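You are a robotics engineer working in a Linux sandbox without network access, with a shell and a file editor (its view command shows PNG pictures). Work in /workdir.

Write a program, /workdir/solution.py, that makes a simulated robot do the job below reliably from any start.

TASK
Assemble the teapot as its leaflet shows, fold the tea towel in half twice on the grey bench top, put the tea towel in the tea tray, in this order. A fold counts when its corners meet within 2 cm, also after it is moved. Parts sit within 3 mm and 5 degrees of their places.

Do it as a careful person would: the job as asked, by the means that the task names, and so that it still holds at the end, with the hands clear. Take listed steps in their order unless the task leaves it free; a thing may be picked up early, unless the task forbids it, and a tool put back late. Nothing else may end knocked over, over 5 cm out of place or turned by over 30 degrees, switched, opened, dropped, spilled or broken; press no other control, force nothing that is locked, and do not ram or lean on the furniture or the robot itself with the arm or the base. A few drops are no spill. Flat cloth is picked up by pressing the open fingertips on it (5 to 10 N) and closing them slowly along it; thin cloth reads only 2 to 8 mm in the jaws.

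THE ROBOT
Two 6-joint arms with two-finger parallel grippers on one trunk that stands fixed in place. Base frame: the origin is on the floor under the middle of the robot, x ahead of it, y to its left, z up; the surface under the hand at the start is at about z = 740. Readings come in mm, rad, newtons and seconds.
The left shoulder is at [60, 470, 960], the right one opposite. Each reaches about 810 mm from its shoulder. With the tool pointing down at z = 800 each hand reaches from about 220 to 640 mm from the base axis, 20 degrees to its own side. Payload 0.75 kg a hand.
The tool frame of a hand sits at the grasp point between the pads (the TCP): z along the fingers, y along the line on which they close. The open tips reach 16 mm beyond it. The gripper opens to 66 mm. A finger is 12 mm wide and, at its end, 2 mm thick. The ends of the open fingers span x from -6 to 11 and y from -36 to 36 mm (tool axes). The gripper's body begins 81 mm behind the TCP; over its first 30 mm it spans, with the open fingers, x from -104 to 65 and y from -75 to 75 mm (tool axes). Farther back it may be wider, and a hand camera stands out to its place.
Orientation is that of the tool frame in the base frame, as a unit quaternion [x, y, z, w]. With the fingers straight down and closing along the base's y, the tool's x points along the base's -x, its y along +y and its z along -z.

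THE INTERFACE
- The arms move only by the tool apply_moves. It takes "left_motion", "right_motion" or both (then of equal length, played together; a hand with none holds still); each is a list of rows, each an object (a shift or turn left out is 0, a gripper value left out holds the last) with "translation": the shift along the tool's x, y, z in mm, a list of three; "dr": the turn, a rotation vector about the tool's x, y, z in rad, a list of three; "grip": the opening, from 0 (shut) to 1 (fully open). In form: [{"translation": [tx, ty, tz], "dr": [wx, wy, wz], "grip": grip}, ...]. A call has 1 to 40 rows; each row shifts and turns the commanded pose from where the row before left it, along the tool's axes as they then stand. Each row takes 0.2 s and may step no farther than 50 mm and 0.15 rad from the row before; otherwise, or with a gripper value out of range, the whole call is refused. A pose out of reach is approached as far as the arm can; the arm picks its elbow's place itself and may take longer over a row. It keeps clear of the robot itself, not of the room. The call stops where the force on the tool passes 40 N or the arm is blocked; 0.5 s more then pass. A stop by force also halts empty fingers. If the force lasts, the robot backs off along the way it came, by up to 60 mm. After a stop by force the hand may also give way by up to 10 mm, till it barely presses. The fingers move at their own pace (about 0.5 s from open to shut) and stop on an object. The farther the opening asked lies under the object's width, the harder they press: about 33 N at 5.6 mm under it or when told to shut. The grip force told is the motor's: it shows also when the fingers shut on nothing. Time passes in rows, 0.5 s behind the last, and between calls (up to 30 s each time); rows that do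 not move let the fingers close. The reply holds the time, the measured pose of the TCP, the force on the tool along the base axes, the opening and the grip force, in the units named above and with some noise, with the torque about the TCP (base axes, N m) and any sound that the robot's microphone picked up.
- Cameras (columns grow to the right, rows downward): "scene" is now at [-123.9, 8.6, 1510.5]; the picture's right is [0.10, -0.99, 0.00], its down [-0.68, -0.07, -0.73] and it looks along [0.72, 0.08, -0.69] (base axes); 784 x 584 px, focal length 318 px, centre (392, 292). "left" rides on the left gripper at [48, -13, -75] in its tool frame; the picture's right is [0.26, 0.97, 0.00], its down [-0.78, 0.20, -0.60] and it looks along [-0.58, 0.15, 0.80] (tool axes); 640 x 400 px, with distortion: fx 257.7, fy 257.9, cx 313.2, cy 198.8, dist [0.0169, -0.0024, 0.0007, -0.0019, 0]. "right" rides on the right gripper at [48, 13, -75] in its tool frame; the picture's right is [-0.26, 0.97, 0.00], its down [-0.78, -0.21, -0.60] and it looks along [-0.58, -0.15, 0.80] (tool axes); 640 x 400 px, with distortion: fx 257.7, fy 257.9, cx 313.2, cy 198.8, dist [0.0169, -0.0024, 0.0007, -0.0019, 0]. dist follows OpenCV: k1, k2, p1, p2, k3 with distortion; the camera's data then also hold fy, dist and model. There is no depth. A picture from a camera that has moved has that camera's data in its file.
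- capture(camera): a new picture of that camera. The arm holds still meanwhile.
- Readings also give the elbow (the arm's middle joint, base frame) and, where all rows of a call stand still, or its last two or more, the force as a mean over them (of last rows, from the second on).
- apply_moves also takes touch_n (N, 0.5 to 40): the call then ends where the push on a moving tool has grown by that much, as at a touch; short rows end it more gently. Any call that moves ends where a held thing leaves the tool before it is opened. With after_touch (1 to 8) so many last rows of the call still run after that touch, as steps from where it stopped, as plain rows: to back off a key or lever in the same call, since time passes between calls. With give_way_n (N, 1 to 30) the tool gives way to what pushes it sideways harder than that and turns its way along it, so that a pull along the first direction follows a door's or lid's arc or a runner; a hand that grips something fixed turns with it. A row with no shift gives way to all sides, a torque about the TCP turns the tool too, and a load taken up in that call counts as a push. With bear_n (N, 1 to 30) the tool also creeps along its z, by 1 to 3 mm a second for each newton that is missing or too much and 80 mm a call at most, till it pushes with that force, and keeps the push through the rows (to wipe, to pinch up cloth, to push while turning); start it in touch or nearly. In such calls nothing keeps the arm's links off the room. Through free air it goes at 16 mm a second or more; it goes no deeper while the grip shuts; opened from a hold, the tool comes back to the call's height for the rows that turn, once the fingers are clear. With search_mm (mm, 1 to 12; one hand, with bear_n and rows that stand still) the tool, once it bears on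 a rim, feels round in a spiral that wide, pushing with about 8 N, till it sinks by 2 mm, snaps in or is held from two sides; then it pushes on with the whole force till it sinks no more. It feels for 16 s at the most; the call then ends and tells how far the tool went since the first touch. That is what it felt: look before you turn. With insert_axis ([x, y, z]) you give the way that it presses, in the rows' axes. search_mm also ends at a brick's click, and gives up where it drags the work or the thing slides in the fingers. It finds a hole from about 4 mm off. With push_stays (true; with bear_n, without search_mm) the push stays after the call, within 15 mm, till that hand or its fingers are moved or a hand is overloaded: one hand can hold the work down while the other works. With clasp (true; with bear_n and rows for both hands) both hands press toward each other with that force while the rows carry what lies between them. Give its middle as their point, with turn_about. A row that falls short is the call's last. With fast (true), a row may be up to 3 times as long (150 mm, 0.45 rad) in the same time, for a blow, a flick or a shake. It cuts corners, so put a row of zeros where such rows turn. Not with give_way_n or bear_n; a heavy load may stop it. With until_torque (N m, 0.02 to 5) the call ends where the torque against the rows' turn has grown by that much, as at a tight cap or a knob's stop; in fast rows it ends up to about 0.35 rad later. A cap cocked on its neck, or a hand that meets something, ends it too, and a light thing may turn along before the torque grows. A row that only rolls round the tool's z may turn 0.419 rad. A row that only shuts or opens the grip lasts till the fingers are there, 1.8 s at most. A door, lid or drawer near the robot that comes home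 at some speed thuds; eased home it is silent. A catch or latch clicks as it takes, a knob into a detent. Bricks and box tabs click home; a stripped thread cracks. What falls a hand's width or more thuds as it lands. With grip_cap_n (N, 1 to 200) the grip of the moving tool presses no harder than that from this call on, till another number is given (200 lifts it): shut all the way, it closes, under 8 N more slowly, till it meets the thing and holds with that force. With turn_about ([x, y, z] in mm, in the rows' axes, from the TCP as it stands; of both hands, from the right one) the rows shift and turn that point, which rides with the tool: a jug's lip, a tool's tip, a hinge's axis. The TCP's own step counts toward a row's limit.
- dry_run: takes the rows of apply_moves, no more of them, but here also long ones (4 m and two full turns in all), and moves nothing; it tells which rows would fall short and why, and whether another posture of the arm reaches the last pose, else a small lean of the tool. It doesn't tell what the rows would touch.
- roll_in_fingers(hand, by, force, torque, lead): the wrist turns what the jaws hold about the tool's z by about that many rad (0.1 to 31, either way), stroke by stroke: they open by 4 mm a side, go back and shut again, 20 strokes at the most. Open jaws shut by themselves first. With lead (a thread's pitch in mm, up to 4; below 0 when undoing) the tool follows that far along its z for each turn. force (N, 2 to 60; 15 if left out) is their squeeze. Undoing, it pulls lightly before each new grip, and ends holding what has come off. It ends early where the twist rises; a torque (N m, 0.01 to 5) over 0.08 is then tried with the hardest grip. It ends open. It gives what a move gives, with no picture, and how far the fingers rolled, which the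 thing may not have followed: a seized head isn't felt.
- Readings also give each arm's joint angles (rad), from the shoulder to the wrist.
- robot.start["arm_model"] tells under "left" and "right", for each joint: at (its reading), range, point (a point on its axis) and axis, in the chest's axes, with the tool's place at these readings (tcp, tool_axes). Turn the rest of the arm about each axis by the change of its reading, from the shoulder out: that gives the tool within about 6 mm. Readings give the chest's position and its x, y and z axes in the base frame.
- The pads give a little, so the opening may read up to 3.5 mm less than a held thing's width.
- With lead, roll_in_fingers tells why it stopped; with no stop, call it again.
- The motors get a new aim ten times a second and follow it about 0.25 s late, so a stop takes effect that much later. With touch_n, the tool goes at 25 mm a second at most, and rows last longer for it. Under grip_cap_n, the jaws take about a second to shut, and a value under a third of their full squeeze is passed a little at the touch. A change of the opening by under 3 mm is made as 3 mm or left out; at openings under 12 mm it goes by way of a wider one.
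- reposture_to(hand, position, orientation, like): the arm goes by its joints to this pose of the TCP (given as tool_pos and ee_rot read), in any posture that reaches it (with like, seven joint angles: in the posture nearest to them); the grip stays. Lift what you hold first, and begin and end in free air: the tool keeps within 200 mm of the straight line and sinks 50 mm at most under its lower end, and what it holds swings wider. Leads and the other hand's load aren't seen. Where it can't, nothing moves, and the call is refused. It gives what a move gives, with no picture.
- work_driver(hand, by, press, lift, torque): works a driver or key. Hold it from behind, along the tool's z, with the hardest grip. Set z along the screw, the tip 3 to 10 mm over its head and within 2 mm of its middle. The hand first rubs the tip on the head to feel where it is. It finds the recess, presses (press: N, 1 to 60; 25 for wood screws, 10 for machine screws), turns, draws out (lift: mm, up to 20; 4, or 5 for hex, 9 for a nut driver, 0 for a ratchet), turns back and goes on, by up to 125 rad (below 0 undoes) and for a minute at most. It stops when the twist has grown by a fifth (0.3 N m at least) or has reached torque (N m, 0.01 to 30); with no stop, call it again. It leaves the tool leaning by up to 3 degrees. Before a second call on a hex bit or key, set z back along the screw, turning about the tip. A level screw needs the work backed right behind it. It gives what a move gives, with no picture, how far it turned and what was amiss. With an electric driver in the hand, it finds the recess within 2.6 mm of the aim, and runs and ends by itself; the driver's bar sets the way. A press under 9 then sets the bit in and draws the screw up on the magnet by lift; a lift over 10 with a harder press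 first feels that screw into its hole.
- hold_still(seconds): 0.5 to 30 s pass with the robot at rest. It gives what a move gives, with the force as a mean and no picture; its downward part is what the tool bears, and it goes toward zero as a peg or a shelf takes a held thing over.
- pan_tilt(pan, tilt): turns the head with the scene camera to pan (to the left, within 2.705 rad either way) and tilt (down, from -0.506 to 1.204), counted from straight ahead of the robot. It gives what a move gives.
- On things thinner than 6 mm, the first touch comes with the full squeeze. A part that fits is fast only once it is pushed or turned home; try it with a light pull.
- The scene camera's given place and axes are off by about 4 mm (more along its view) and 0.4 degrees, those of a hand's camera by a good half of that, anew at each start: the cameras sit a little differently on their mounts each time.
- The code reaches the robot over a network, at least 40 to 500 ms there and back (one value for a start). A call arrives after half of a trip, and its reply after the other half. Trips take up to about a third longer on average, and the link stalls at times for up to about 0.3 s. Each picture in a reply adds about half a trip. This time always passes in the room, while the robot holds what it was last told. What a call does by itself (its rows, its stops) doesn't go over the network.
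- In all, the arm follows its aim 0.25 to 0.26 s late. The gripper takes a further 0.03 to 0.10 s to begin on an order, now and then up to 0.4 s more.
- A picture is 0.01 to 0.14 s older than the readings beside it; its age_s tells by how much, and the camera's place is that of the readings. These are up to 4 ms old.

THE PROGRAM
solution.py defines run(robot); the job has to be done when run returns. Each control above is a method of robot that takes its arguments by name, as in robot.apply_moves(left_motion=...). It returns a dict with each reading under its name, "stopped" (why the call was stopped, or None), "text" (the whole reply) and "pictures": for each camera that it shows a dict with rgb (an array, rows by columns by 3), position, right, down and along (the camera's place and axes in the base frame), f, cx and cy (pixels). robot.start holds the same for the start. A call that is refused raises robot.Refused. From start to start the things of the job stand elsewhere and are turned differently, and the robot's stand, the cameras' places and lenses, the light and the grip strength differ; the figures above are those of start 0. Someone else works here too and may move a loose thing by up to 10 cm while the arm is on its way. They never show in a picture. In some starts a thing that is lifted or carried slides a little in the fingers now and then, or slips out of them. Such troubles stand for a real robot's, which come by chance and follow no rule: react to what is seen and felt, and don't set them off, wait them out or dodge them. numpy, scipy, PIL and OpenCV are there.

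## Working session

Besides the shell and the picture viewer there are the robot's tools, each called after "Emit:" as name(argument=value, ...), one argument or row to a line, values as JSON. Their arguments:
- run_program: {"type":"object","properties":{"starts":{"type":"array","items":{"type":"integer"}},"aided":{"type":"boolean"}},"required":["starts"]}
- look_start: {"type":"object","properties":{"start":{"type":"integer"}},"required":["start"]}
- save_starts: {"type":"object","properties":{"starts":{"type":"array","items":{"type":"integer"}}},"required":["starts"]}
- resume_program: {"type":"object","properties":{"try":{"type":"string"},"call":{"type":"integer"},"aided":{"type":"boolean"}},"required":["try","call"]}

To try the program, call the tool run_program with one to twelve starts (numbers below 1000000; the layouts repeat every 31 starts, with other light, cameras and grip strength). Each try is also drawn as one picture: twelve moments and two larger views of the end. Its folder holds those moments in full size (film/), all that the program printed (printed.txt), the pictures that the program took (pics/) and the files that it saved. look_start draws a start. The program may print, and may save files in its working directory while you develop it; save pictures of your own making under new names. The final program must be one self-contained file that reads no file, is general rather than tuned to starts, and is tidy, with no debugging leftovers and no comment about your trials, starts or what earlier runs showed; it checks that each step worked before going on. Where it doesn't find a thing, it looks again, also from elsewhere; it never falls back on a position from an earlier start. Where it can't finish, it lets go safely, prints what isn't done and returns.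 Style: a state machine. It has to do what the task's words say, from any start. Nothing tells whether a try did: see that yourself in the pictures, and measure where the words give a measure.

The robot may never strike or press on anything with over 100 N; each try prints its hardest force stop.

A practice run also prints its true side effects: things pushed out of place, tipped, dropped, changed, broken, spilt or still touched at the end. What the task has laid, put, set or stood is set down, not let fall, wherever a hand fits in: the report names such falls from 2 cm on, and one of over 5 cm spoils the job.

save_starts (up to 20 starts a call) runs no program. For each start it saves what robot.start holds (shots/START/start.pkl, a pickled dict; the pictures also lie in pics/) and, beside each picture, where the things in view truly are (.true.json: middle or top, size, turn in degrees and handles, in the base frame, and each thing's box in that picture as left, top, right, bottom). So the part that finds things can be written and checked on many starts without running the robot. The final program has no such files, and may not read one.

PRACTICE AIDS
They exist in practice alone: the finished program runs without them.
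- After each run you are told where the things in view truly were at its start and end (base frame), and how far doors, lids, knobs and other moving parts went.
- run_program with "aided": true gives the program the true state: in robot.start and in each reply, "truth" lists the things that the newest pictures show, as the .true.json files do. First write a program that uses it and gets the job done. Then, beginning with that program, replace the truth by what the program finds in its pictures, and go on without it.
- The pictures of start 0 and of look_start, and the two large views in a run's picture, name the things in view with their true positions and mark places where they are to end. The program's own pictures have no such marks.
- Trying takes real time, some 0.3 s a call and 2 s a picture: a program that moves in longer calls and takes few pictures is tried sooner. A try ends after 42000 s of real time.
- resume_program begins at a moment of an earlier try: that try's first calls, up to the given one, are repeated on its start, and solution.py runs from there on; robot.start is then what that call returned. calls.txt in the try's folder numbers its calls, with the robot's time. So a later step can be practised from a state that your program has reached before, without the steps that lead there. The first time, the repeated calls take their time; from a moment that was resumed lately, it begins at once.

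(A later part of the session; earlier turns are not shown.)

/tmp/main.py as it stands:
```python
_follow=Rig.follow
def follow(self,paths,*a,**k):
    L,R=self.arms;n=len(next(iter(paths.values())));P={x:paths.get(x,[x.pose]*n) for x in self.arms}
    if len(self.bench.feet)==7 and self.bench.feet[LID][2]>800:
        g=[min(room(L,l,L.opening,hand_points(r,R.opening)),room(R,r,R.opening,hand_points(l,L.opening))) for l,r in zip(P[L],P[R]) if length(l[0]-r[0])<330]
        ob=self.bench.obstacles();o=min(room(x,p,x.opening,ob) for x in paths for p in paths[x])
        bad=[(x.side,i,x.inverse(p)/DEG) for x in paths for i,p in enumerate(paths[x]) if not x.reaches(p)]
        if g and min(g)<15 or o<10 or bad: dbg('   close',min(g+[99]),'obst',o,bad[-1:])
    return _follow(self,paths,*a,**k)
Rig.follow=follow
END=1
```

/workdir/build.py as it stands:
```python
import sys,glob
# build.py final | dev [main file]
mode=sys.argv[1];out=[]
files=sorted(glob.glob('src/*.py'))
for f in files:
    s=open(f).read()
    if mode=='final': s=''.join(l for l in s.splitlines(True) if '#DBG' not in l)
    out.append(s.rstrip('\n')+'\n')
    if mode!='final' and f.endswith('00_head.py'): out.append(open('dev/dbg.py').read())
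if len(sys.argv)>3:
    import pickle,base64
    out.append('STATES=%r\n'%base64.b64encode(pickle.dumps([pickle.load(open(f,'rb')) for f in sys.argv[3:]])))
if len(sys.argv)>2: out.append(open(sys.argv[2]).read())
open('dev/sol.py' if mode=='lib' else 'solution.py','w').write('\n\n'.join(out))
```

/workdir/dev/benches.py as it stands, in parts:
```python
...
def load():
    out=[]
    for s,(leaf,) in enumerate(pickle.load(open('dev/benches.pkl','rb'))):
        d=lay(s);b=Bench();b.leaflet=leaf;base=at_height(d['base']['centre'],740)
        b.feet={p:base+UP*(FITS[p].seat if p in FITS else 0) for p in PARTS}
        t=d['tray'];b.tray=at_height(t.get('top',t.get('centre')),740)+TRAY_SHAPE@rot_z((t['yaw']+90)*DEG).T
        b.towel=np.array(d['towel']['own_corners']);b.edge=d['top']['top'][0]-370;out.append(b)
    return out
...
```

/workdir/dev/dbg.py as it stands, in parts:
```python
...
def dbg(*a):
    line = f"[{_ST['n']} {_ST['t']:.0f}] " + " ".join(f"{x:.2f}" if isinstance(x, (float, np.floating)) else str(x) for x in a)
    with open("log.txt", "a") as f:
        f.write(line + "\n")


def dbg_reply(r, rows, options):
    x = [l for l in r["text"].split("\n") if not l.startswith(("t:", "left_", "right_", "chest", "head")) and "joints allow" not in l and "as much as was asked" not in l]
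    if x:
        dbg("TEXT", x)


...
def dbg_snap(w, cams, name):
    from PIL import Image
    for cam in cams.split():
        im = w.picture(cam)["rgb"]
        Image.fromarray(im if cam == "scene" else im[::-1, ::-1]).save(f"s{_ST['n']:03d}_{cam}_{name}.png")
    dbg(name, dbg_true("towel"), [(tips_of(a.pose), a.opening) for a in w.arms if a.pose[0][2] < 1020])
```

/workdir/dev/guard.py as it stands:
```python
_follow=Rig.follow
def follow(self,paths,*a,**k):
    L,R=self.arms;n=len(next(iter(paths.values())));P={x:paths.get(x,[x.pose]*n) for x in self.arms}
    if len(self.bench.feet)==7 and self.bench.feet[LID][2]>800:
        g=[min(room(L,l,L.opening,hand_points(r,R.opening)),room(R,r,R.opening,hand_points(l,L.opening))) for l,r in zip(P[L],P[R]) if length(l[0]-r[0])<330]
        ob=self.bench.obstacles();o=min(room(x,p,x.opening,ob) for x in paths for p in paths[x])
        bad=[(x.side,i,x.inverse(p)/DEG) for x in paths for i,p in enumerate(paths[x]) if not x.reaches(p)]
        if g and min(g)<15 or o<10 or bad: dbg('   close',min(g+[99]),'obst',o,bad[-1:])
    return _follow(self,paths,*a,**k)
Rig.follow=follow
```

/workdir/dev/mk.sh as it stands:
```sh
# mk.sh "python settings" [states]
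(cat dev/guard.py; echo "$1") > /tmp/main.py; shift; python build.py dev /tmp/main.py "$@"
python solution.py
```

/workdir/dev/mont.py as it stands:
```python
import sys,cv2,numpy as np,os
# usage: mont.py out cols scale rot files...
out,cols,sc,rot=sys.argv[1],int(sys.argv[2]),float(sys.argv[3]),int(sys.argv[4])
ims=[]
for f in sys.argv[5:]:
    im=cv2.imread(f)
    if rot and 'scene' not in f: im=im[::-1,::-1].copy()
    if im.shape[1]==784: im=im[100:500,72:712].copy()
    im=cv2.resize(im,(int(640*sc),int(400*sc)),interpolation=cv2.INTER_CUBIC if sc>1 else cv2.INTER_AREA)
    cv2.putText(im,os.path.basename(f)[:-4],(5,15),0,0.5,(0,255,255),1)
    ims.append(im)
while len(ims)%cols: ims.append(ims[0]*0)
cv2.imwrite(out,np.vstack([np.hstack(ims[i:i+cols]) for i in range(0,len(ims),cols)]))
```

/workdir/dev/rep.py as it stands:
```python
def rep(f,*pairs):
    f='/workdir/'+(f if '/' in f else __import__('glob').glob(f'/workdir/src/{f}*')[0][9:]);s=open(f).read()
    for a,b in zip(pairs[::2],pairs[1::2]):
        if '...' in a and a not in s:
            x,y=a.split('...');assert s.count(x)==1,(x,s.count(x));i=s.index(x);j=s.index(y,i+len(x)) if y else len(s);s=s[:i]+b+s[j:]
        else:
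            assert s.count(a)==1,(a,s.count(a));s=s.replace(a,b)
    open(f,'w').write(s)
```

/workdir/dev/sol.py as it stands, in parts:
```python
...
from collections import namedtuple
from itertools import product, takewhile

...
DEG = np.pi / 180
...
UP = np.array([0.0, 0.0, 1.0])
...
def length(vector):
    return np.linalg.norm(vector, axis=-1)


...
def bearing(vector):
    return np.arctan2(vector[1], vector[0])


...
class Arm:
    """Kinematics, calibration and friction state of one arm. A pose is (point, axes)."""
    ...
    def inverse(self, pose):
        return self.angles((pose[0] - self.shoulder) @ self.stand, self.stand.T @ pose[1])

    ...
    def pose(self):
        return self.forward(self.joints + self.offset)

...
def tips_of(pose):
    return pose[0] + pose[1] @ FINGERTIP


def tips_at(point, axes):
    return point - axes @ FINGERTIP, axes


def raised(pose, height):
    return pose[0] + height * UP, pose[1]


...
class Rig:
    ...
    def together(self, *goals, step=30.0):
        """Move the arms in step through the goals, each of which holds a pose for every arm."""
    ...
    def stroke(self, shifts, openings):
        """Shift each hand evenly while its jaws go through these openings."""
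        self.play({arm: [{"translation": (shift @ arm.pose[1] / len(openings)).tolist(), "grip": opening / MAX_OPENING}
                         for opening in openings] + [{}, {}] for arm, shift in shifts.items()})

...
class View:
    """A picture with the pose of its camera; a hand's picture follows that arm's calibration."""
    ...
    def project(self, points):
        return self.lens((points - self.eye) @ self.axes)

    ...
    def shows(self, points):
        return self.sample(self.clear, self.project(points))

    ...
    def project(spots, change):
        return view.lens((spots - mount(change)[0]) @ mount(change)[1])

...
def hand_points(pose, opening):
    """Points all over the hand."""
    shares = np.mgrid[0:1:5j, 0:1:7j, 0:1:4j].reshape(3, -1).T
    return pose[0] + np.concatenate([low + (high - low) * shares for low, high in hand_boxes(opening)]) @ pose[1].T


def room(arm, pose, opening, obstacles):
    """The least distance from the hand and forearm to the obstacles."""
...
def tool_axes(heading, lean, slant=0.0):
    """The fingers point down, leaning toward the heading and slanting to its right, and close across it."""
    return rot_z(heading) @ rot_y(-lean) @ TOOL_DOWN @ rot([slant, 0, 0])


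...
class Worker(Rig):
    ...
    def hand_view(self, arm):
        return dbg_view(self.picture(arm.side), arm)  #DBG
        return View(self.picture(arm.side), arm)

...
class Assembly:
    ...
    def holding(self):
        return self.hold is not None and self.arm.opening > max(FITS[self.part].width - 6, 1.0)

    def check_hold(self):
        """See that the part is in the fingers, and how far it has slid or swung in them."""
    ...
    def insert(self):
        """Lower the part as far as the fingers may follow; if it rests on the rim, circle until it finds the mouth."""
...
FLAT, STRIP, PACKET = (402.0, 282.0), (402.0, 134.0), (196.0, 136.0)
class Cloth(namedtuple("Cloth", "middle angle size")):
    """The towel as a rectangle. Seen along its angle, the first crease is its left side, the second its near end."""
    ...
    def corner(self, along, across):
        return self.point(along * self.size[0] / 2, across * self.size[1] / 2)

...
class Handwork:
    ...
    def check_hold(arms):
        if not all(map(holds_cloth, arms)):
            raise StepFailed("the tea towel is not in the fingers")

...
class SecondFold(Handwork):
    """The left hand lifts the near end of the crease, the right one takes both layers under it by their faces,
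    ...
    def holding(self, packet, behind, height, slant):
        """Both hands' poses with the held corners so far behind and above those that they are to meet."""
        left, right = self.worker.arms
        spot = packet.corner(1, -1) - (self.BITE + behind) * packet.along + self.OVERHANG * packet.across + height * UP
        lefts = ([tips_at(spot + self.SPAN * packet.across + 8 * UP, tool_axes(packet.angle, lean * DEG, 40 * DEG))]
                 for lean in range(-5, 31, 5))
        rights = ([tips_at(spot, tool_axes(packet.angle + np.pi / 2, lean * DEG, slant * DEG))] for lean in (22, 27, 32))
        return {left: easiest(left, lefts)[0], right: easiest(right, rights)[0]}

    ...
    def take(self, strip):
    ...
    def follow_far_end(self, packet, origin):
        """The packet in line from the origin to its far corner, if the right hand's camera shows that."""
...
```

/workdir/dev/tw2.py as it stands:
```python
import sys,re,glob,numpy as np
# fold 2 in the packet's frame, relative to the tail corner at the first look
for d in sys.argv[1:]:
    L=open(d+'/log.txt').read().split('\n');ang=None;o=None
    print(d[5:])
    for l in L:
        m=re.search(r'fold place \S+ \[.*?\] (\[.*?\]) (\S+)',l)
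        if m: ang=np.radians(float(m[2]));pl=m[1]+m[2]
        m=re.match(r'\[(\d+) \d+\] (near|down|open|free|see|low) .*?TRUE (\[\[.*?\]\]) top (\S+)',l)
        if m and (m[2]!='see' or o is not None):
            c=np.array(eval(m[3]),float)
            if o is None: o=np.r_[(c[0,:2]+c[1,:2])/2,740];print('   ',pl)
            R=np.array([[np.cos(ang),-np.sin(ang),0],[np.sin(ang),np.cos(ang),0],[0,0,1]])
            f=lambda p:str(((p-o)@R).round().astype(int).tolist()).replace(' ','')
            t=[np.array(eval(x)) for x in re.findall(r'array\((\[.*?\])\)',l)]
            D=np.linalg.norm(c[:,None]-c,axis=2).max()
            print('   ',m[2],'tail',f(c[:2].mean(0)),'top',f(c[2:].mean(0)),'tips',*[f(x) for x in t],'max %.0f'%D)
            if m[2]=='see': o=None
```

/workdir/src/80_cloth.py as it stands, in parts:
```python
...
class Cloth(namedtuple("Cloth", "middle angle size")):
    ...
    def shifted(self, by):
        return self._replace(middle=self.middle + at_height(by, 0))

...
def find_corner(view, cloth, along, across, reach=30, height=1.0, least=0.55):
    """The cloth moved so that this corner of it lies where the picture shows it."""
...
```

View /tmp/m.png

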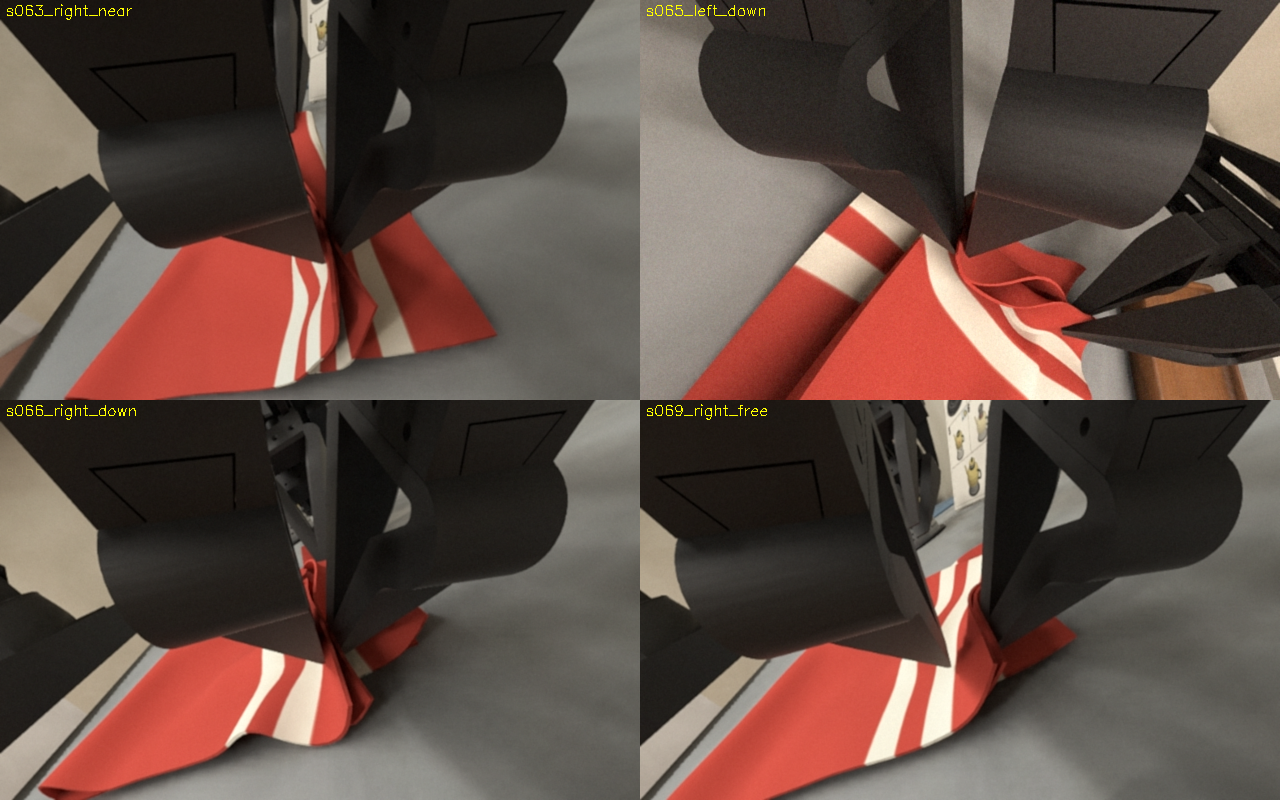

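```bash
cd /workdir && python - <<'E'
import sys; sys.path.insert(0,'dev')
from rep import rep
rep('85','GAP, BITE, OVERHANG, SPAN = 44, 25, 34, 78','GAP, BITE, OVERHANG, SPAN = 44, 25, 37, 78',
'for lean in (22, 27, 32))','for lean in (22, 27, 32, 37))',
'(((160, 180, -15), (95, 135, -5)), ((55, 100, -10),), ((20, 55, -20),))','(((160, 180, -15), (90, 135, -5)), ((50, 100, -10),), ((22, 60, -20),))',
'self.holding(packet, 0, 12, -28), step=7','self.holding(packet, 8, 28, -30), step=7',
'right.pose[0] + 36 * packet.along + 14 * UP','right.pose[0] + 40 * packet.along + 10 * UP',
'self.holding(packet, -25, 12, -30)','self.holding(packet, -25, 28, -30)')
E
sh dev/mk.sh "END=1" runs/052_start42/state27.pkl; sed -n 395,403p runs/052_start42/calls.txt | cut -c1-150; head -3 runs/052_start42/calls.txt | cut -c1-150; sed -n 80,167p src/50_bench.py
```

```text
395 776.5 s apply_moves
396 778.7 s apply_moves
397 784.9 s apply_moves
398 785.0 s capture
399 785.5 s capture
400 788.0 s apply_moves
401 788.0 s capture
402 792.9 s apply_moves
403 792.9 s capture
1 1.0 s apply_moves
2 7.3 s apply_moves
3 8.5 s pan_tilt
        self.feet = {}
        self.handle = 0.0
        self.towel = self.tray = self.leaflet = None

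    @property
    def poses(self):
        return {part: (foot, UPRIGHT) for part, foot in self.feet.items()}

    def read_flat_things(self, view):
        paper = np.clip(view.colour[..., 0] / 0.25, 0, 1)
        cloth = cv2.morphologyEx(likeness(view, RED), cv2.MORPH_CLOSE, np.ones((15, 15)))
        for name, *sought in (("towel", cloth, TOWEL_SHAPE, 250, 85),
                              ("tray", likeness(view, WOOD), TRAY_SHAPE, 250, 85),
                              ("leaflet", paper, LEAFLET_SHAPE, 550, 25)):
            corners, contrast = fit_rectangle(view, *sought)
            dbg(name, corners.mean(0), bearing(corners[3] - corners[0]) / DEG, contrast)  #DBG
            if contrast > 0.2:
                setattr(self, name, corners)

    def on_top(self, point):
        """The point put on the bench, the flat towel or the tray's floor, whichever is there."""
        return at_height(point, TRAY_FLOOR if inset(self.tray, point) > 0 else BENCH + CLOTH * (inset(self.towel, point) > 0))

    def open_spots(self, clearance, *without):
        """Points among the things, on the bare bench or well inside the flat towel, so far from each of them."""
        near = cKDTree(self.obstacles(*without)[:, :2])
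        taken = np.array([*self.tray, *self.leaflet, *self.feet.values()])[:, 1]
        grid = np.mgrid[290:620:30, taken.min():taken.max():30, BENCH:BENCH + 1].reshape(3, -1).T
        return [self.on_top(spot) for spot in grid
                if abs(inset(self.towel, spot)) > 45 and inset(self.tray, spot) < 0
                and near.query(spot[:2])[0] > clearance]

    def footprints(self):
        """Points round everything that the towel has to keep away from."""
        circle = np.array([direction(angle) for angle in np.arange(0, 360, 10) * DEG])
        return np.concatenate([SIGHT_LINE, along_sides(self.tray, 15), self.tray, along_sides(self.leaflet, 20),
                               self.leaflet, self.feet[BASE] + (BASE.radius + 2) * circle])

    def obstacles(self, *without):
        low, high = self.leaflet[[0, 3]], self.leaflet[[1, 2]]
        points = [DECK, along_sides(self.tray, 12) + 4 * UP]
        points += [along_sides(low + (high - low) * share, 15)[::2] for share in np.linspace(0, 1, 12)]
        points += [along_sides(self.leaflet, 15)]
        points += [foot + surface(part, self.handle) for part, foot in self.feet.items() if part not in without]
        return np.concatenate(points)


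def hand_boxes(opening):
    return np.sort(np.concatenate([*on_fingers(FINGER_BOXES, opening), BODY_BOXES]), axis=1)


def hand_points(pose, opening):
    """Points all over the hand."""
    shares = np.mgrid[0:1:5j, 0:1:7j, 0:1:4j].reshape(3, -1).T
    return pose[0] + np.concatenate([low + (high - low) * shares for low, high in hand_boxes(opening)]) @ pose[1].T


def room(arm, pose, opening, obstacles):
    """The least distance from the hand and forearm to the obstacles."""
    points = (obstacles - pose[0]) @ pose[1]
    gaps = [length(points - np.clip(points, low, high)).min() for low, high in hand_boxes(opening)]
    elbow, wrist = arm.chain(arm.inverse(pose))[:2]
    shares = np.clip((obstacles - elbow) @ (wrist - elbow) / FOREARM ** 2, 0, 1)
    return min(*gaps, length(obstacles - elbow - shares[:, None] * (wrist - elbow)).min() - FOREARM_RADIUS)


def tool_axes(heading, lean, slant=0.0):
    """The fingers point down, leaning toward the heading and slanting to its right, and close across it."""
    return rot_z(heading) @ rot_y(-lean) @ TOOL_DOWN @ rot([slant, 0, 0])


def route(arm, goal, obstacles, load=None, step=30.0):
    """A path to the goal that rises only as far as needed. load: points of a held thing, in the tool frame."""
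    near = cKDTree(obstacles)

    def free(pose):
        return (room(arm, pose, arm.opening, obstacles) > 18
                and (load is None or near.query(pose[0] + load @ pose[1].T)[0].min() > 15))

    line = [arm.pose] + arm.line(goal, step)
    lifts = np.array([next((lift for lift in range(0, 300, 15) if free(raised(pose, lift))), 300) for pose in line])
    lifts = np.minimum(np.maximum.accumulate(lifts), np.maximum.accumulate(lifts[::-1])[::-1])
    lifts = np.max([lifts, np.append(lifts[1:], 0), np.append(0, lifts[:-1])], axis=0)
    path = line[:1]
    for pose in [*map(raised, line, lifts), goal]:
        if length(pose[0] - path[-1][0]) > 0 or pose[1] is not path[-1][1]:
            path += arm.line(pose, 1.4 * step, path[-1])
    return path[1:]
```

```bash
cd /workdir && python - <<'E'
import sys; sys.path.insert(0,'dev')
from rep import rep
rep('90','''        self.second_fold.take(self.towel)
''','''        self.second_fold.take(self.towel)
        return self.fold_again

    def fold_again(self):
''','''    def fold_again(self):
        self.second_fold.take''','''    def take_end(self):
        self.second_fold.take''','18, self.fold_again','18, self.take_end')
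E
sh dev/mk.sh "END=1" runs/052_start42/state27.pkl
```

```text
(no output)
```

Emit:
resume_program(
  try="052_start42",
  call=422,
  aided=true,
)

```text
start 42: the program ran to its end; ended at 869 s after 23 calls; force stops 0; side effects: none; picture: runs/053_start42/film.png
truly, at the start (base frame, mm): teapot warmer base middle [525.0, 490.0, 746.0], turned -65.0 degrees; candle dish middle [544.0, -56.0, 746.0], turned -173.0 degrees; tealight middle [623.0, 127.0, 748.0], turned 75.0 degrees; warmer ring middle [615.0, 712.0, 762.0], turned 11.0 degrees; enamel teapot middle [253.0, 528.0, 786.0], turned 76.0 degrees; tea strainer middle [481.0, 635.0, 773.0], turned 27.0 degrees; teapot lid middle [471.0, -335.0, 756.0], turned -98.0 degrees; tea towel middle [385.0, 201.0, 741.0], its own corners [[236.0, -4.0, 742.0], [518.0, -6.0, 741.0], [527.0, 397.0, 741.0], [245.0, 399.0, 744.0]], 100% lying open; grey bench top top [550.0, 200.0, 740.0], turned -90.0 degrees; tray top [335.0, -148.0, 746.0], turned -92.0 degrees; tea tray middle [335.0, -148.0, 749.0], turned -92.0 degrees; teapot leaflet middle [779.0, 401.0, 873.0], turned -81.0 degrees
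truly, at the end (base frame, mm): teapot warmer base middle [525.0, 490.0, 746.0], turned -65.0 degrees; warmer ring middle [525.0, 490.0, 768.0], turned -53.0 degrees; enamel teapot middle [524.0, 489.0, 831.0], turned 0.0 degrees; tea strainer middle [525.0, 490.0, 855.0], turned 7.0 degrees; teapot lid middle [524.0, 490.0, 897.0], turned -7.0 degrees; tea towel middle [389.0, 84.0, 744.0], its own corners [[436.0, -22.0, 743.0], [431.0, -14.0, 741.0], [460.0, -10.0, 743.0], [464.0, -12.0, 741.0]], 30% lying open; grey bench top top [550.0, 200.0, 740.0], turned -90.0 degrees; tray top [335.0, -148.0, 746.0], turned -92.0 degrees
```

```bash
cd /workdir; python dev/tw2.py runs/053*; python dev/mont.py /tmp/m.png 3 0.7 0 runs/053_start42/s0*near* runs/053_start42/s0*down* runs/053_start42/s0*free*
```

```text
053_start42
    [370.  80. 741.]-20.00
    near tail [0,0,2] top [-103,4,152] tips [-113,117,142] [-110,39,139] max 188
    near tail [0,0,2] top [-61,10,110] tips [-77,124,109] [-73,44,97] max 130
    near tail [0,0,2] top [-30,13,69] tips [-51,128,71] [-45,49,60] max 80
    down tail [0,0,2] top [-12,21,30] tips [-32,130,37] [-32,53,29] max 42
    free tail [0,0,2] top [15,29,42] tips [-29,164,64] [2,55,42] max 53
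    see tail [0,0,2] top [24,16,2] tips max 33
```

View /tmp/m.png

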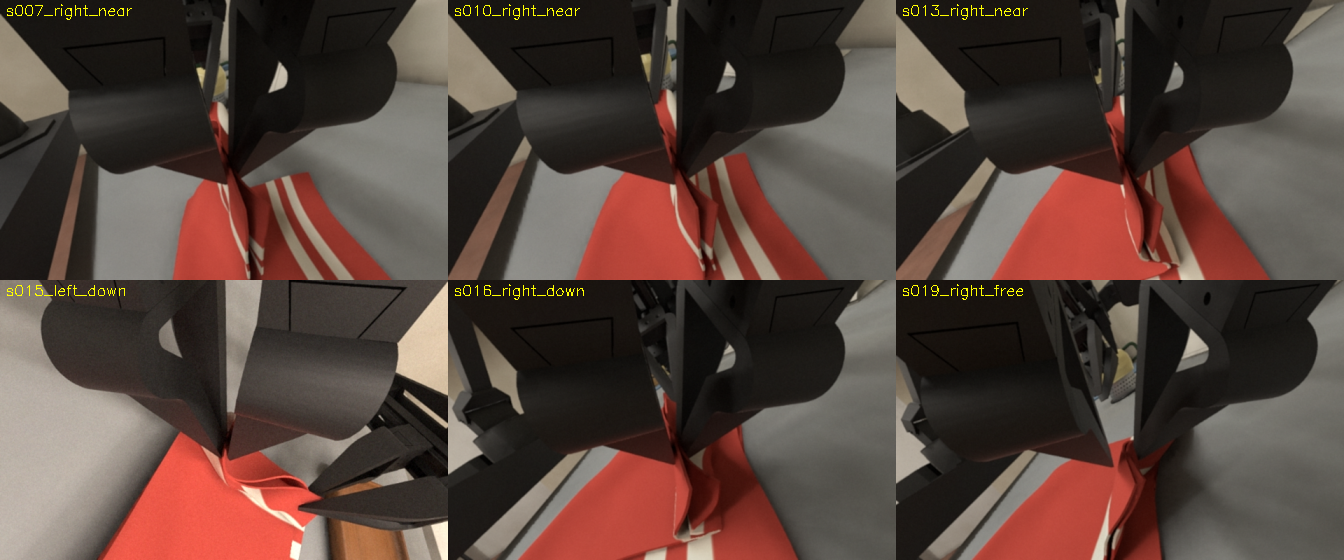

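```bash
cd /workdir && python build.py lib && cat > /tmp/a.py <<'E'
import sys; sys.path.insert(0,'dev')
from sol import *
import pickle
s=pickle.load(open('runs/052_start42/state27.pkl','rb'))
class W: pass
w=W(); w.arms=w.left,w.right=Arm('left'),Arm('right'); w.bench=None
for a,d in zip(w.arms,s['arms']): vars(a).update(d)
print(w.right.offset/DEG)
f=open('runs/053_start42/views.pkl','rb');v=pickle.load(f);w.right.opening=2.5;view=View(v['pic'],w.right,v['q'])
p=Cloth(np.array([385,95,741.]),-25*DEG,PACKET)
for b,h,sl in ((90,135,-5),(55,100,-10),(26,60,-20),(14,28,-30)):
    o=[]
    for lean in (22,27,32,37):
        spot = p.corner(1, -1) - (25 + b) * p.along + 37 * p.across + h * UP
        pose=tips_at(spot, tool_axes(p.angle + np.pi / 2, lean * DEG, sl * DEG))
        pt=view.tool[0] + (p.corner(1,-1)[None] - pose[0]) @ pose[1] @ view.tool[1].T
        o.append((round(w.right.inverse(pose)[2]/DEG),view.project(pt)[0].round().tolist(),bool(view.shows(pt)[0])))
    print(b,h,o)
E
python /tmp/a.py; sed -n 1,130p src/20_view.py | grep -n "def shows" -A12; python -c "
import pickle;s=pickle.load(open('shots/0/start.pkl','rb'));print([j['range'] for j in s['arm_model']['right']['joints']] if 'joints' in s['arm_model']['right'] else s['arm_model']['right'].keys())"
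```

```text
[-0.2  0.   0.   0.8 -0.6 -1.6]
90 135 [(46, [68.0, -7.0], False), (54, [43.0, -30.0], False), (61, [14.0, -56.0], False), (67, [-21.0, -85.0], False)]
55 100 [(45, [87.0, 2.0], False), (53, [67.0, -17.0], False), (60, [45.0, -38.0], False), (65, [18.0, -62.0], False)]
26 60 [(36, [109.0, 25.0], True), (45, [97.0, 13.0], True), (52, [84.0, -0.0], False), (58, [70.0, -13.0], False)]
14 28 [(20, [139.0, 57.0], True), (32, [136.0, 53.0], True), (40, [134.0, 51.0], True), (46, [133.0, 50.0], True)]
77:    def shows(self, points):
78-        return self.sample(self.clear, self.project(points))
79-
80-    def bench_tone(self):
81-        pixels = self.project(np.mgrid[260:880:10, -480:560:10, BENCH:BENCH + 1].reshape(3, -1).T)
82-        tones = self.sample(self.tone, pixels[self.sample(self.clear, pixels)])
83-        grey = tones[abs(tones[:, 0] - tones[:, 1] - 0.05) < 0.2]
84-        return np.median(grey if len(grey) > 20 else self.tone[self.clear], axis=0)
85-
86-    def nearest_edges(self, pixels, normals, reach):
87-        """How far along each normal the likeliest edge lies, and its weight from 0 to 1."""
88-        steps = np.arange(-reach - 1, reach + 1.01, 0.5)
89-        shades = 0
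dict_keys(['at', 'range', 'point', 'axis', 'slides', 'tcp', 'tool_axes'])
```

```bash
cd /workdir && cat dev/guard.py; cat > /tmp/a.py <<'E'
import sys; sys.path.insert(0,'dev')
from sol import *
import pickle
for r in sys.argv[1:]:
  f=open(f'runs/{r}/views.pkl','rb')
  while True:
    try: v=pickle.load(f)
    except EOFError: break
    if v['tag']!='follow_far_end': continue
    a=Arm(v['side']);a.offset,a.shoulder,a.stand=v['offset'],v['shoulder'],v['stand'];a.joints=v['q']
    R=a.pose[1]
    print(r,v['n'],v['tag'],v['q']/DEG,tips_of(a.pose),'lean',np.arcsin(-R[2,0])/DEG,'head',bearing(-R[:,0])/DEG)
E
python /tmp/a.py 052_start42 053_start42; diff <(grep -n "def lay" -A18 runs/052_start42/solution.py | cut -d- -f2-) <(grep -n "def lay" -A18 runs/053_start42/solution.py| cut -d- -f2-) | cut -c1-200;  python -c "
import pickle;s=pickle.load(open('shots/0/start.pkl','rb'));print(s['arm_model']['right']['range'])"
```

```text
_follow=Rig.follow
def follow(self,paths,*a,**k):
    L,R=self.arms;n=len(next(iter(paths.values())));P={x:paths.get(x,[x.pose]*n) for x in self.arms}
    if len(self.bench.feet)==7 and self.bench.feet[LID][2]>800:
        g=[min(room(L,l,L.opening,hand_points(r,R.opening)),room(R,r,R.opening,hand_points(l,L.opening))) for l,r in zip(P[L],P[R]) if length(l[0]-r[0])<330]
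        ob=self.bench.obstacles();o=min(room(x,p,x.opening,ob) for x in paths for p in paths[x])
        bad=[(x.side,i,x.inverse(p)/DEG) for x in paths for i,p in enumerate(paths[x]) if not x.reaches(p)]
        if g and min(g)<15 or o<10 or bad: dbg('   close',min(g+[99]),'obst',o,bad[-1:])
    return _follow(self,paths,*a,**k)
Rig.follow=follow
052_start42 56 follow_far_end [60.4 53.2 51.9  7.9 55.4 -7.7] [336.9  67.6 863.8] lean 20.768279464961125 head 64.65975145385447
052_start42 59 follow_far_end [ 52.8  60.4  46.8  16.6  57.4 -22.4] [387.4  46.7 822.4] lean 20.14176269573234 head 67.32000326341507
052_start42 62 follow_far_end [ 45.4  67.9  44.   33.6  57.4 -41.2] [418.6  35.3 780.3] lean 25.765276820620436 head 67.04123530991647
053_start42 6 follow_far_end [ 58.6  50.3  54.5  10.4  55.2 -15.6] [343.7  56.6 879.1] lean 22.319643506841608 head 69.76808462760212
053_start42 9 follow_far_end [ 52.8  58.8  47.3  18.6  58.8 -28.2] [380.3  48.2 837.3] lean 21.552497868585142 head 72.53267757129214
053_start42 12 follow_far_end [ 46.2  67.2  41.7  33.8  61.4 -44.5] [407.7  43.1 800. ] lean 27.00086180831132 head 72.790242997143
27c27
<         for way in (((160, 180, -15), (95, 135, -5)), ((55, 100, -10),), ((20, 55, -20),)):
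---
>         for way in (((160, 180, -15), (90, 135, -5)), ((50, 100, -10),), ((22, 60, -20),)):
31c31
<         worker.together(self.holding(packet, 0, 12, -28), step=7)
---
>         worker.together(self.holding(packet, 8, 28, -30), step=7)
35c35
<                          right: (right.pose[0] + 36 * packet.along + 14 * UP, right.pose[1])}, step=5)
---
>                          right: (right.pose[0] + 40 * packet.along + 10 * UP, right.pose[1])}, step=5)
[[-3.05433, 3.05433], [-1.81514, 1.22173], [0.0, 0.0], [0.03491, 3.10669], [-3.05433, 3.05433], [-1.8326, 2.19911], [-3.05433, 3.05433]]
```

```bash
cd /workdir && cat > /tmp/a.py <<'E'
import sys; sys.path.insert(0,'dev')
from sol import *
import pickle
s=pickle.load(open('runs/052_start42/state27.pkl','rb'))
class W: pass
w=W(); w.arms=w.left,w.right=Arm('left'),Arm('right'); w.bench=None
for a,d in zip(w.arms,s['arms']): vars(a).update(d)
F=SecondFold(w)
for p in (Cloth(np.array([385,95,741.]),-23*DEG,PACKET),Cloth(np.array([370,80,741.]),-20*DEG,PACKET),Cloth(np.array([390,0,741.]),-35*DEG,PACKET)):
  for b,h,sl in ((220,210,-15),(90,135,-5),(55,100,-10),(26,60,-20),(14,28,-30)):
    H=F.holding(p,b,h,sl);l,r=H[w.left],H[w.right]
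    A,B=hand_points(l,2),hand_points(r,2);D=length(A[:,None]-B);i,j=np.unravel_index(D.argmin(),D.shape)
    print(b,h,round(room(w.left,l,2,B)),(A[i]-l[0])@l[1],(B[j]-r[0])@r[1],w.left.inverse(l)/DEG,w.right.inverse(r)/DEG)
E
python /tmp/a.py;  python dev/mont.py /tmp/m.png 3 0.7 0 runs/052_start42/s0*top* runs/053_start42/s0*top*; grep -c . runs/052_start42/printed.txt; ls runs/052_start42/pics | head -3
```

```text
220 210 36 [-27. -75. -81.] [-104.   -17.3  -95. ] [-28.8   9.7 107.7 -43.6  69.6  10.8] [68.4 48.  47.2 16.9 58.6 -7.7]
90 135 27 [-14.2 -75.  -81. ] [-104.   -17.3  -95. ] [-27.1  38.1  82.3 -44.   68.4  14.2] [ 58.5  55.4  45.8   9.5  58.1 -13. ]
55 100 25 [-27. -75. -81.] [-104.  -26.  -95.] [-26.8  47.3  73.6 -44.1  68.3  14.7] [ 53.1  60.5  43.4  17.6  58.2 -22.8]
26 60 35 [-27. -75. -81.] [-104.    -8.7  -95. ] [-26.6  56.4  64.9 -44.1  68.1  15.2] [ 46.3  66.9  42.2  33.8  57.6 -40.7]
14 28 58 [-27. -75. -81.] [-104.    -8.7  -95. ] [-26.5  62.1  60.5 -44.5  67.2  16.2] [ 41.2  73.3  42.1  52.6  58.4 -62.6]
220 210 24 [-27. -75. -81.] [-104.   -17.3  -95. ] [-34.1   7.3 110.4 -45.3  64.1   5.4] [68.6 46.  49.4 17.3 64.  -9.1]
90 135 27 [-14.2 -75.  -81. ] [-104.   -17.3  -95. ] [-29.9  35.6  86.7 -46.1  63.6  11.8] [ 58.5  50.8  54.3  11.3  54.8 -17.4]
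55 100 25 [-27. -75. -81.] [-104.  -26.  -95.] [-29.2  44.6  78.5 -46.2  63.4  13. ] [ 52.9  56.4  51.2  19.4  55.7 -27.7]
26 60 23 [-27. -75. -81.] [-104.    -8.7  -95. ] [-28.6  53.6  70.4 -46.4  63.1  14.1] [ 46.7  66.8  41.   30.4  63.6 -38.9]
14 28 46 [-27. -75. -81.] [-104.   -0.  -95.] [-28.4  59.2  66.4 -46.9  62.2  15.5] [ 41.5  72.7  41.4  47.5  63.3 -58.7]
220 210 24 [-27. -75. -81.] [-104.   -17.3  -95. ] [-36.4  25.6  86.3 -41.6  76.3  10.1] [65.9 37.1 64.3 13.1 55.   2.7]
90 135 27 [-14.2 -75.  -81. ] [-104.   -17.3  -95. ] [-36.   55.6  50.6 -40.8  80.8   6.5] [54.7 39.2 74.7  7.3 44.4 -5.5]
55 100 25 [-27. -75. -81.] [-104.   -17.3  -95. ] [-36.   63.2  43.  -41.3  77.1   9.8] [ 48.2  43.1  75.8  18.8  41.9 -20.7]
26 60 28 [-27. -75. -81.] [-104.   26.  -95.] [-36.   66.8  44.2 -44.5  66.1  20.4] [ 40.6  50.7  72.6  35.4  46.2 -40.9]
14 28 43 [-27. -75. -81.] [-104.   26.  -95.] [-36.   69.9  45.1 -47.7  59.8  27.7] [ 35.7  59.1  66.5  45.3  54.4 -52.6]
0
420_scene.json
420_scene.png
433_scene.json
```

View /tmp/m.png

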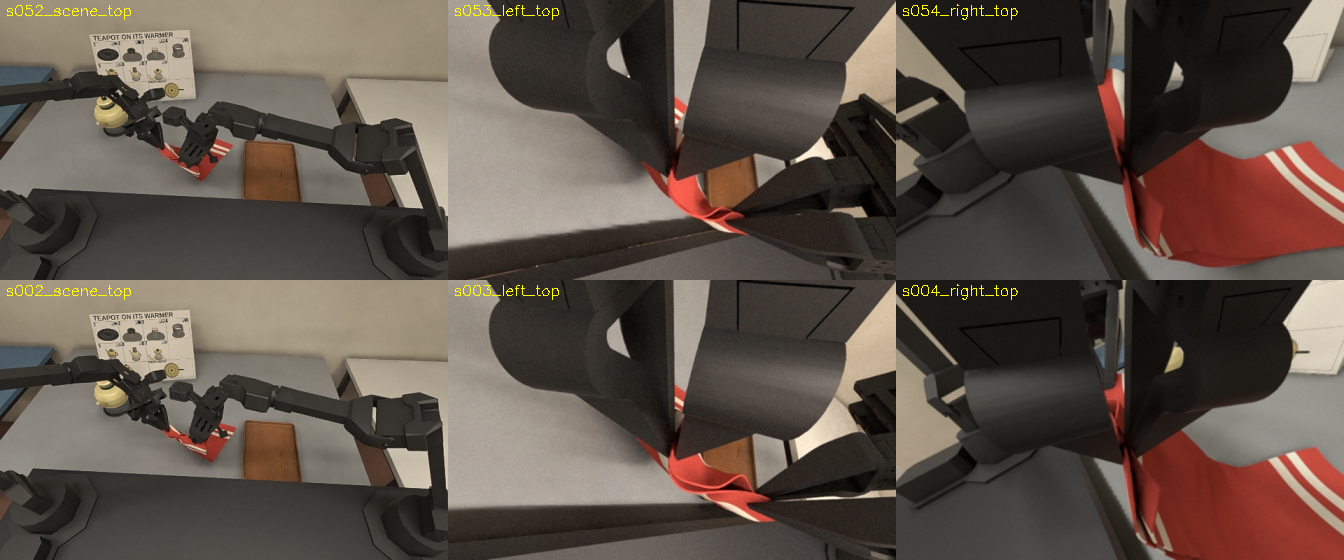

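```bash
cd /workdir && diff <(grep -v ^STATES runs/052_start42/solution.py) <(grep -v ^STATES runs/053_start42/solution.py) | cut -c1-170 | head -20; ls runs/052_start42/pics | tr '\n' ' '; python - <<'E'
import json,glob,numpy as np
np.set_printoptions(precision=2,suppress=True)
for r in ('052','053'):
  for f in sorted(glob.glob(f'runs/{r}_start42/pics/*left.json')):
    d=json.load(open(f));print(f,{k:np.array(v) for k,v in d.items() if k in('position','along')})
E
grep -n "TEXT" runs/05[23]*/log.txt | cut -c1-300
```

```text
1728c1728
<     GAP, BITE, OVERHANG, SPAN = 44, 25, 34, 78
---
>     GAP, BITE, OVERHANG, SPAN = 44, 25, 37, 78
1755c1755
<         rights = ([tips_at(spot, tool_axes(packet.angle + np.pi / 2, lean * DEG, slant * DEG))] for lean in (22, 27, 32))
---
>         rights = ([tips_at(spot, tool_axes(packet.angle + np.pi / 2, lean * DEG, slant * DEG))] for lean in (22, 27, 32, 37))
1773c1773
<             ends = [self.holding(packet, 220, 210, -15), self.holding(packet, -25, 12, -30)]
---
>             ends = [self.holding(packet, 220, 210, -15), self.holding(packet, -25, 28, -30)]
1829c1829
<         for way in (((160, 180, -15), (95, 135, -5)), ((55, 100, -10),), ((20, 55, -20),)):
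---
>         for way in (((160, 180, -15), (90, 135, -5)), ((50, 100, -10),), ((22, 60, -20),)):
1833c1833
<         worker.together(self.holding(packet, 0, 12, -28), step=7)
---
>         worker.together(self.holding(packet, 8, 28, -30), step=7)
420_scene.json 420_scene.png 433_scene.json 433_scene.png 434_scene.json 434_scene.png 447_scene.json 447_scene.png 448_scene.json 448_scene.png 450_left.json 450_left.png 452_left.json 452_left.png 463_right.json 463_right.png 464_right.json 464_right.png 467_right.json 467_right.png 471_left.json 471_left.png 472_right.json 472_right.png 474_scene.json 474_scene.png 475_left.json 475_left.png 476_right.json 476_right.png 478_right.json 478_right.png 479_right.json 479_right.png 481_right.json 481_right.png 482_right.json 482_right.png 484_right.json 484_right.png 485_right.json 485_right.png 487_left.json 487_left.png 488_right.json 488_right.png 491_right.json 491_right.png 494_scene.json 494_scene.png 495_scene.json 495_scene.png runs/052_start42/pics/450_left.json {'position': array([ 204.4,  616.8, 1133.2]), 'along': array([ 0.27,  0.54, -0.8 ])}
runs/052_start42/pics/452_left.json {'position': array([330. , 163.6, 895.8]), 'along': array([ 0.71, -0.18, -0.68])}
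runs/052_start42/pics/471_left.json {'position': array([405.3, 160.2, 871.8]), 'along': array([ 0.27, -0.26, -0.93])}
runs/052_start42/pics/475_left.json {'position': array([ 241.3,  254. , 1038.4]), 'along': array([ 0.29, -0.57, -0.77])}
runs/052_start42/pics/487_left.json {'position': array([452.7, 164.9, 839.7]), 'along': array([ 0.32, -0.56, -0.76])}
runs/053_start42/pics/477_left.json {'position': array([ 228.3,  235.7, 1039.4]), 'along': array([ 0.35, -0.54, -0.76])}
runs/053_start42/pics/489_left.json {'position': array([421.3, 174.3, 856.5]), 'along': array([ 0.38, -0.53, -0.76])}
```

```bash
cd /workdir && python - <<'E'
import sys; sys.path.insert(0,'dev')
from rep import rep
rep('85','for lean in (22, 27, 32, 37))','for lean in (20, 25, 30, 35))',
'tool_axes(packet.angle, lean * DEG, 40 * DEG))]','tool_axes(packet.angle, lean * DEG, 48 * DEG))]',
'    def follow_far_end(self...        worker.together({arm: (arm.pose[0] + [0, 50','''    def find_far_end(self, packet):
        """The packet in line with the far corner, as the right hand's camera shows it from halfway over."""
        origin = packet.corner(1, -1) - 245 * packet.along
        for aside in (0, 20, 40):
            guess = packet.shifted(-aside * packet.across)
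            self.worker.together(self.holding(guess, 95, 135, -5), step=10)
            dbg_snap(self.worker, "right", "near")  #DBG
            with suppress(StepFailed):
                corner = find_corner(self.worker.hand_view(self.worker.right), guess, 1, -1, 45, least=0.7).corner(1, -1)
                packet = packet._replace(angle=bearing(corner - origin))
                return packet.shifted(corner - packet.corner(1, -1))
        return packet

    def lay(self, packet):
        worker, (left, right) = self.worker, self.worker.arms
        worker.together({arm: raised(arm.pose, 25) for arm in worker.arms}, self.holding(packet, 220, 210, -15), step=13)
        dbg_snap(worker, "scene left right", "top")  #DBG
        self.check_hold(worker.arms)
        worker.together(self.holding(packet, 160, 180, -15), step=10)
        packet = self.find_far_end(packet)
        worker.together(*(self.holding(packet, *point) for point in ((58, 100, -10), (28, 60, -20), (14, 28, -30))), step=9)
        dbg_snap(worker, "left right", "down")  #DBG
        worker.stroke({left: 10 * left.pose[1][:, 1] + 6 * UP, right: 13 * right.pose[1][:, 1]}, [7, 14, 21, 28])
        dbg_snap(worker, "left right", "open")  #DBG
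        worker.together({left: (left.pose[0] - 40 * left.pose[1][:, 2], left.pose[1]),
                         right: (right.pose[0] + 50 * packet.along, right.pose[1])}, step=6)
        dbg_snap(worker, "right", "free")  #DBG
''')
rep('00','from itertools','from contextlib import suppress\nfrom itertools')
rep('dev/dbg.py',' and "joints allow" not in l and',' and ("joints allow" not in l or len(rows) > 1) and')
rep('dev/guard.py','    return _follow(self,paths,*a,**k)','''    r=_follow(self,paths,*a,**k)
    e={x.side:x.pose[0]-p[-1][0] for x,p in paths.items() if length(x.pose[0]-p[-1][0])>7 and p[-1][0][2]<1040}
    if e and not r: dbg('   off',e)
    return r''')
E
sh dev/mk.sh "END=1" runs/052_start42/state27.pkl
```

```text
(no output)
```

Emit:
resume_program(
  try="052_start42",
  call=422,
  aided=true,
)

```text
start 42: the program ran to its end; ended at 867 s after 20 calls; force stops 0; side effects: none; picture: runs/054_start42/film.png
truly, at the start (base frame, mm): teapot warmer base middle [525.0, 490.0, 746.0], turned -65.0 degrees; candle dish middle [544.0, -56.0, 746.0], turned -173.0 degrees; tealight middle [623.0, 127.0, 748.0], turned 75.0 degrees; warmer ring middle [615.0, 712.0, 762.0], turned 11.0 degrees; enamel teapot middle [253.0, 528.0, 786.0], turned 76.0 degrees; tea strainer middle [481.0, 635.0, 773.0], turned 27.0 degrees; teapot lid middle [471.0, -335.0, 756.0], turned -98.0 degrees; tea towel middle [385.0, 201.0, 741.0], its own corners [[236.0, -4.0, 742.0], [518.0, -6.0, 741.0], [527.0, 397.0, 741.0], [245.0, 399.0, 744.0]], 100% lying open; grey bench top top [550.0, 200.0, 740.0], turned -90.0 degrees; tray top [335.0, -148.0, 746.0], turned -92.0 degrees; tea tray middle [335.0, -148.0, 749.0], turned -92.0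 degrees; teapot leaflet middle [779.0, 401.0, 873.0], turned -81.0 degrees
truly, at the end (base frame, mm): teapot warmer base middle [525.0, 490.0, 746.0], turned -65.0 degrees; warmer ring middle [525.0, 490.0, 768.0], turned -53.0 degrees; enamel teapot middle [524.0, 489.0, 831.0], turned 0.0 degrees; tea strainer middle [525.0, 490.0, 855.0], turned 7.0 degrees; teapot lid middle [524.0, 490.0, 897.0], turned -7.0 degrees; tea towel middle [376.0, 81.0, 745.0], its own corners [[430.0, -23.0, 742.0], [425.0, -16.0, 741.0], [428.0, -23.0, 745.0], [431.0, -23.0, 744.0]], 28% lying open; grey bench top top [550.0, 200.0, 740.0], turned -90.0 degrees; tray top [335.0, -148.0, 746.0], turned -92.0 degrees
```

```bash
cd /workdir; python dev/tw2.py runs/054*; egrep "TEXT|off|close|corner" runs/054*/log.txt | cut -c1-250; python dev/mont.py /tmp/m.png 3 0.7 0 runs/054_start42/s0*down* runs/054_start42/s0*open* runs/054_start42/s0*free*
```

```text
054_start42
    [370.  80. 741.]-20.00
    near tail [0,0,2] top [-105,3,144] tips [-115,116,145] [-115,37,129] max 183
    down tail [-4,-1,2] top [-15,1,30] tips [-33,115,40] [-32,35,25] max 36
    open tail [-5,-3,2] top [-25,6,39] tips [-30,121,39] [-46,27,14] max 53
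    free tail [-5,-3,2] top [-2,-6,4] tips [-29,151,64] [6,30,27] max 10
    see tail [-5,-3,2] top [-2,-6,4] tips max 10
[1 841] TEXT ["left joints allow a turn about the tool's z of: [2.793, -3.316]", "right joints allow a turn about the tool's z of: [3.142, -2.967]"]
[5 844] TEXT ["left joints allow a turn about the tool's z of: [2.618, -3.316]", "right joints allow a turn about the tool's z of: [3.316, -2.793]"]
[6 847] TEXT ["left joints allow a turn about the tool's z of: [2.618, -3.316]", "right joints allow a turn about the tool's z of: [3.316, -2.793]"]
[6 847]    off {'right': array([-0.4, -2.3, -6.6])}
[8 847] corner 1 -1 0.75 [435.9 -19.6 741. ] moved [-2.9 -2.1] 0.00 true-seen [[0.9, -2.3, 2.0], [-6.2, 2.6, 0.0]]
[9 852] TEXT ["left joints allow a turn about the tool's z of: [2.618, -3.316]", "right joints allow a turn about the tool's z of: [4.014, -2.094]"]
[12 854] TEXT ["left joints allow a turn about the tool's z of: [2.618, -3.491]", "right joints allow a turn about the tool's z of: [4.014, -2.094]"]
[14 854]    close 61.21 obst 20.00 [('right', 8, array([ 37.9,  78.7,  31.2,  43.2,  70.3, -54.2]))]
[15 858] TEXT ["left joints allow a turn about the tool's z of: [2.618, -3.316]", "right joints allow a turn about the tool's z of: [3.84, -2.094]"]
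[15 858]    off {'right': array([ 2.6,  2.8, 13.5])}
[17 860] TEXT ["left joints allow a turn about the tool's z of: [2.618, -3.491]", "right joints allow a turn about the tool's z of: [4.014, -1.92]"]
[18 866] TEXT ["left joints allow a turn about the tool's z of: [2.967, -2.967]", "right joints allow a turn about the tool's z of: [2.967, -2.967]"]
```

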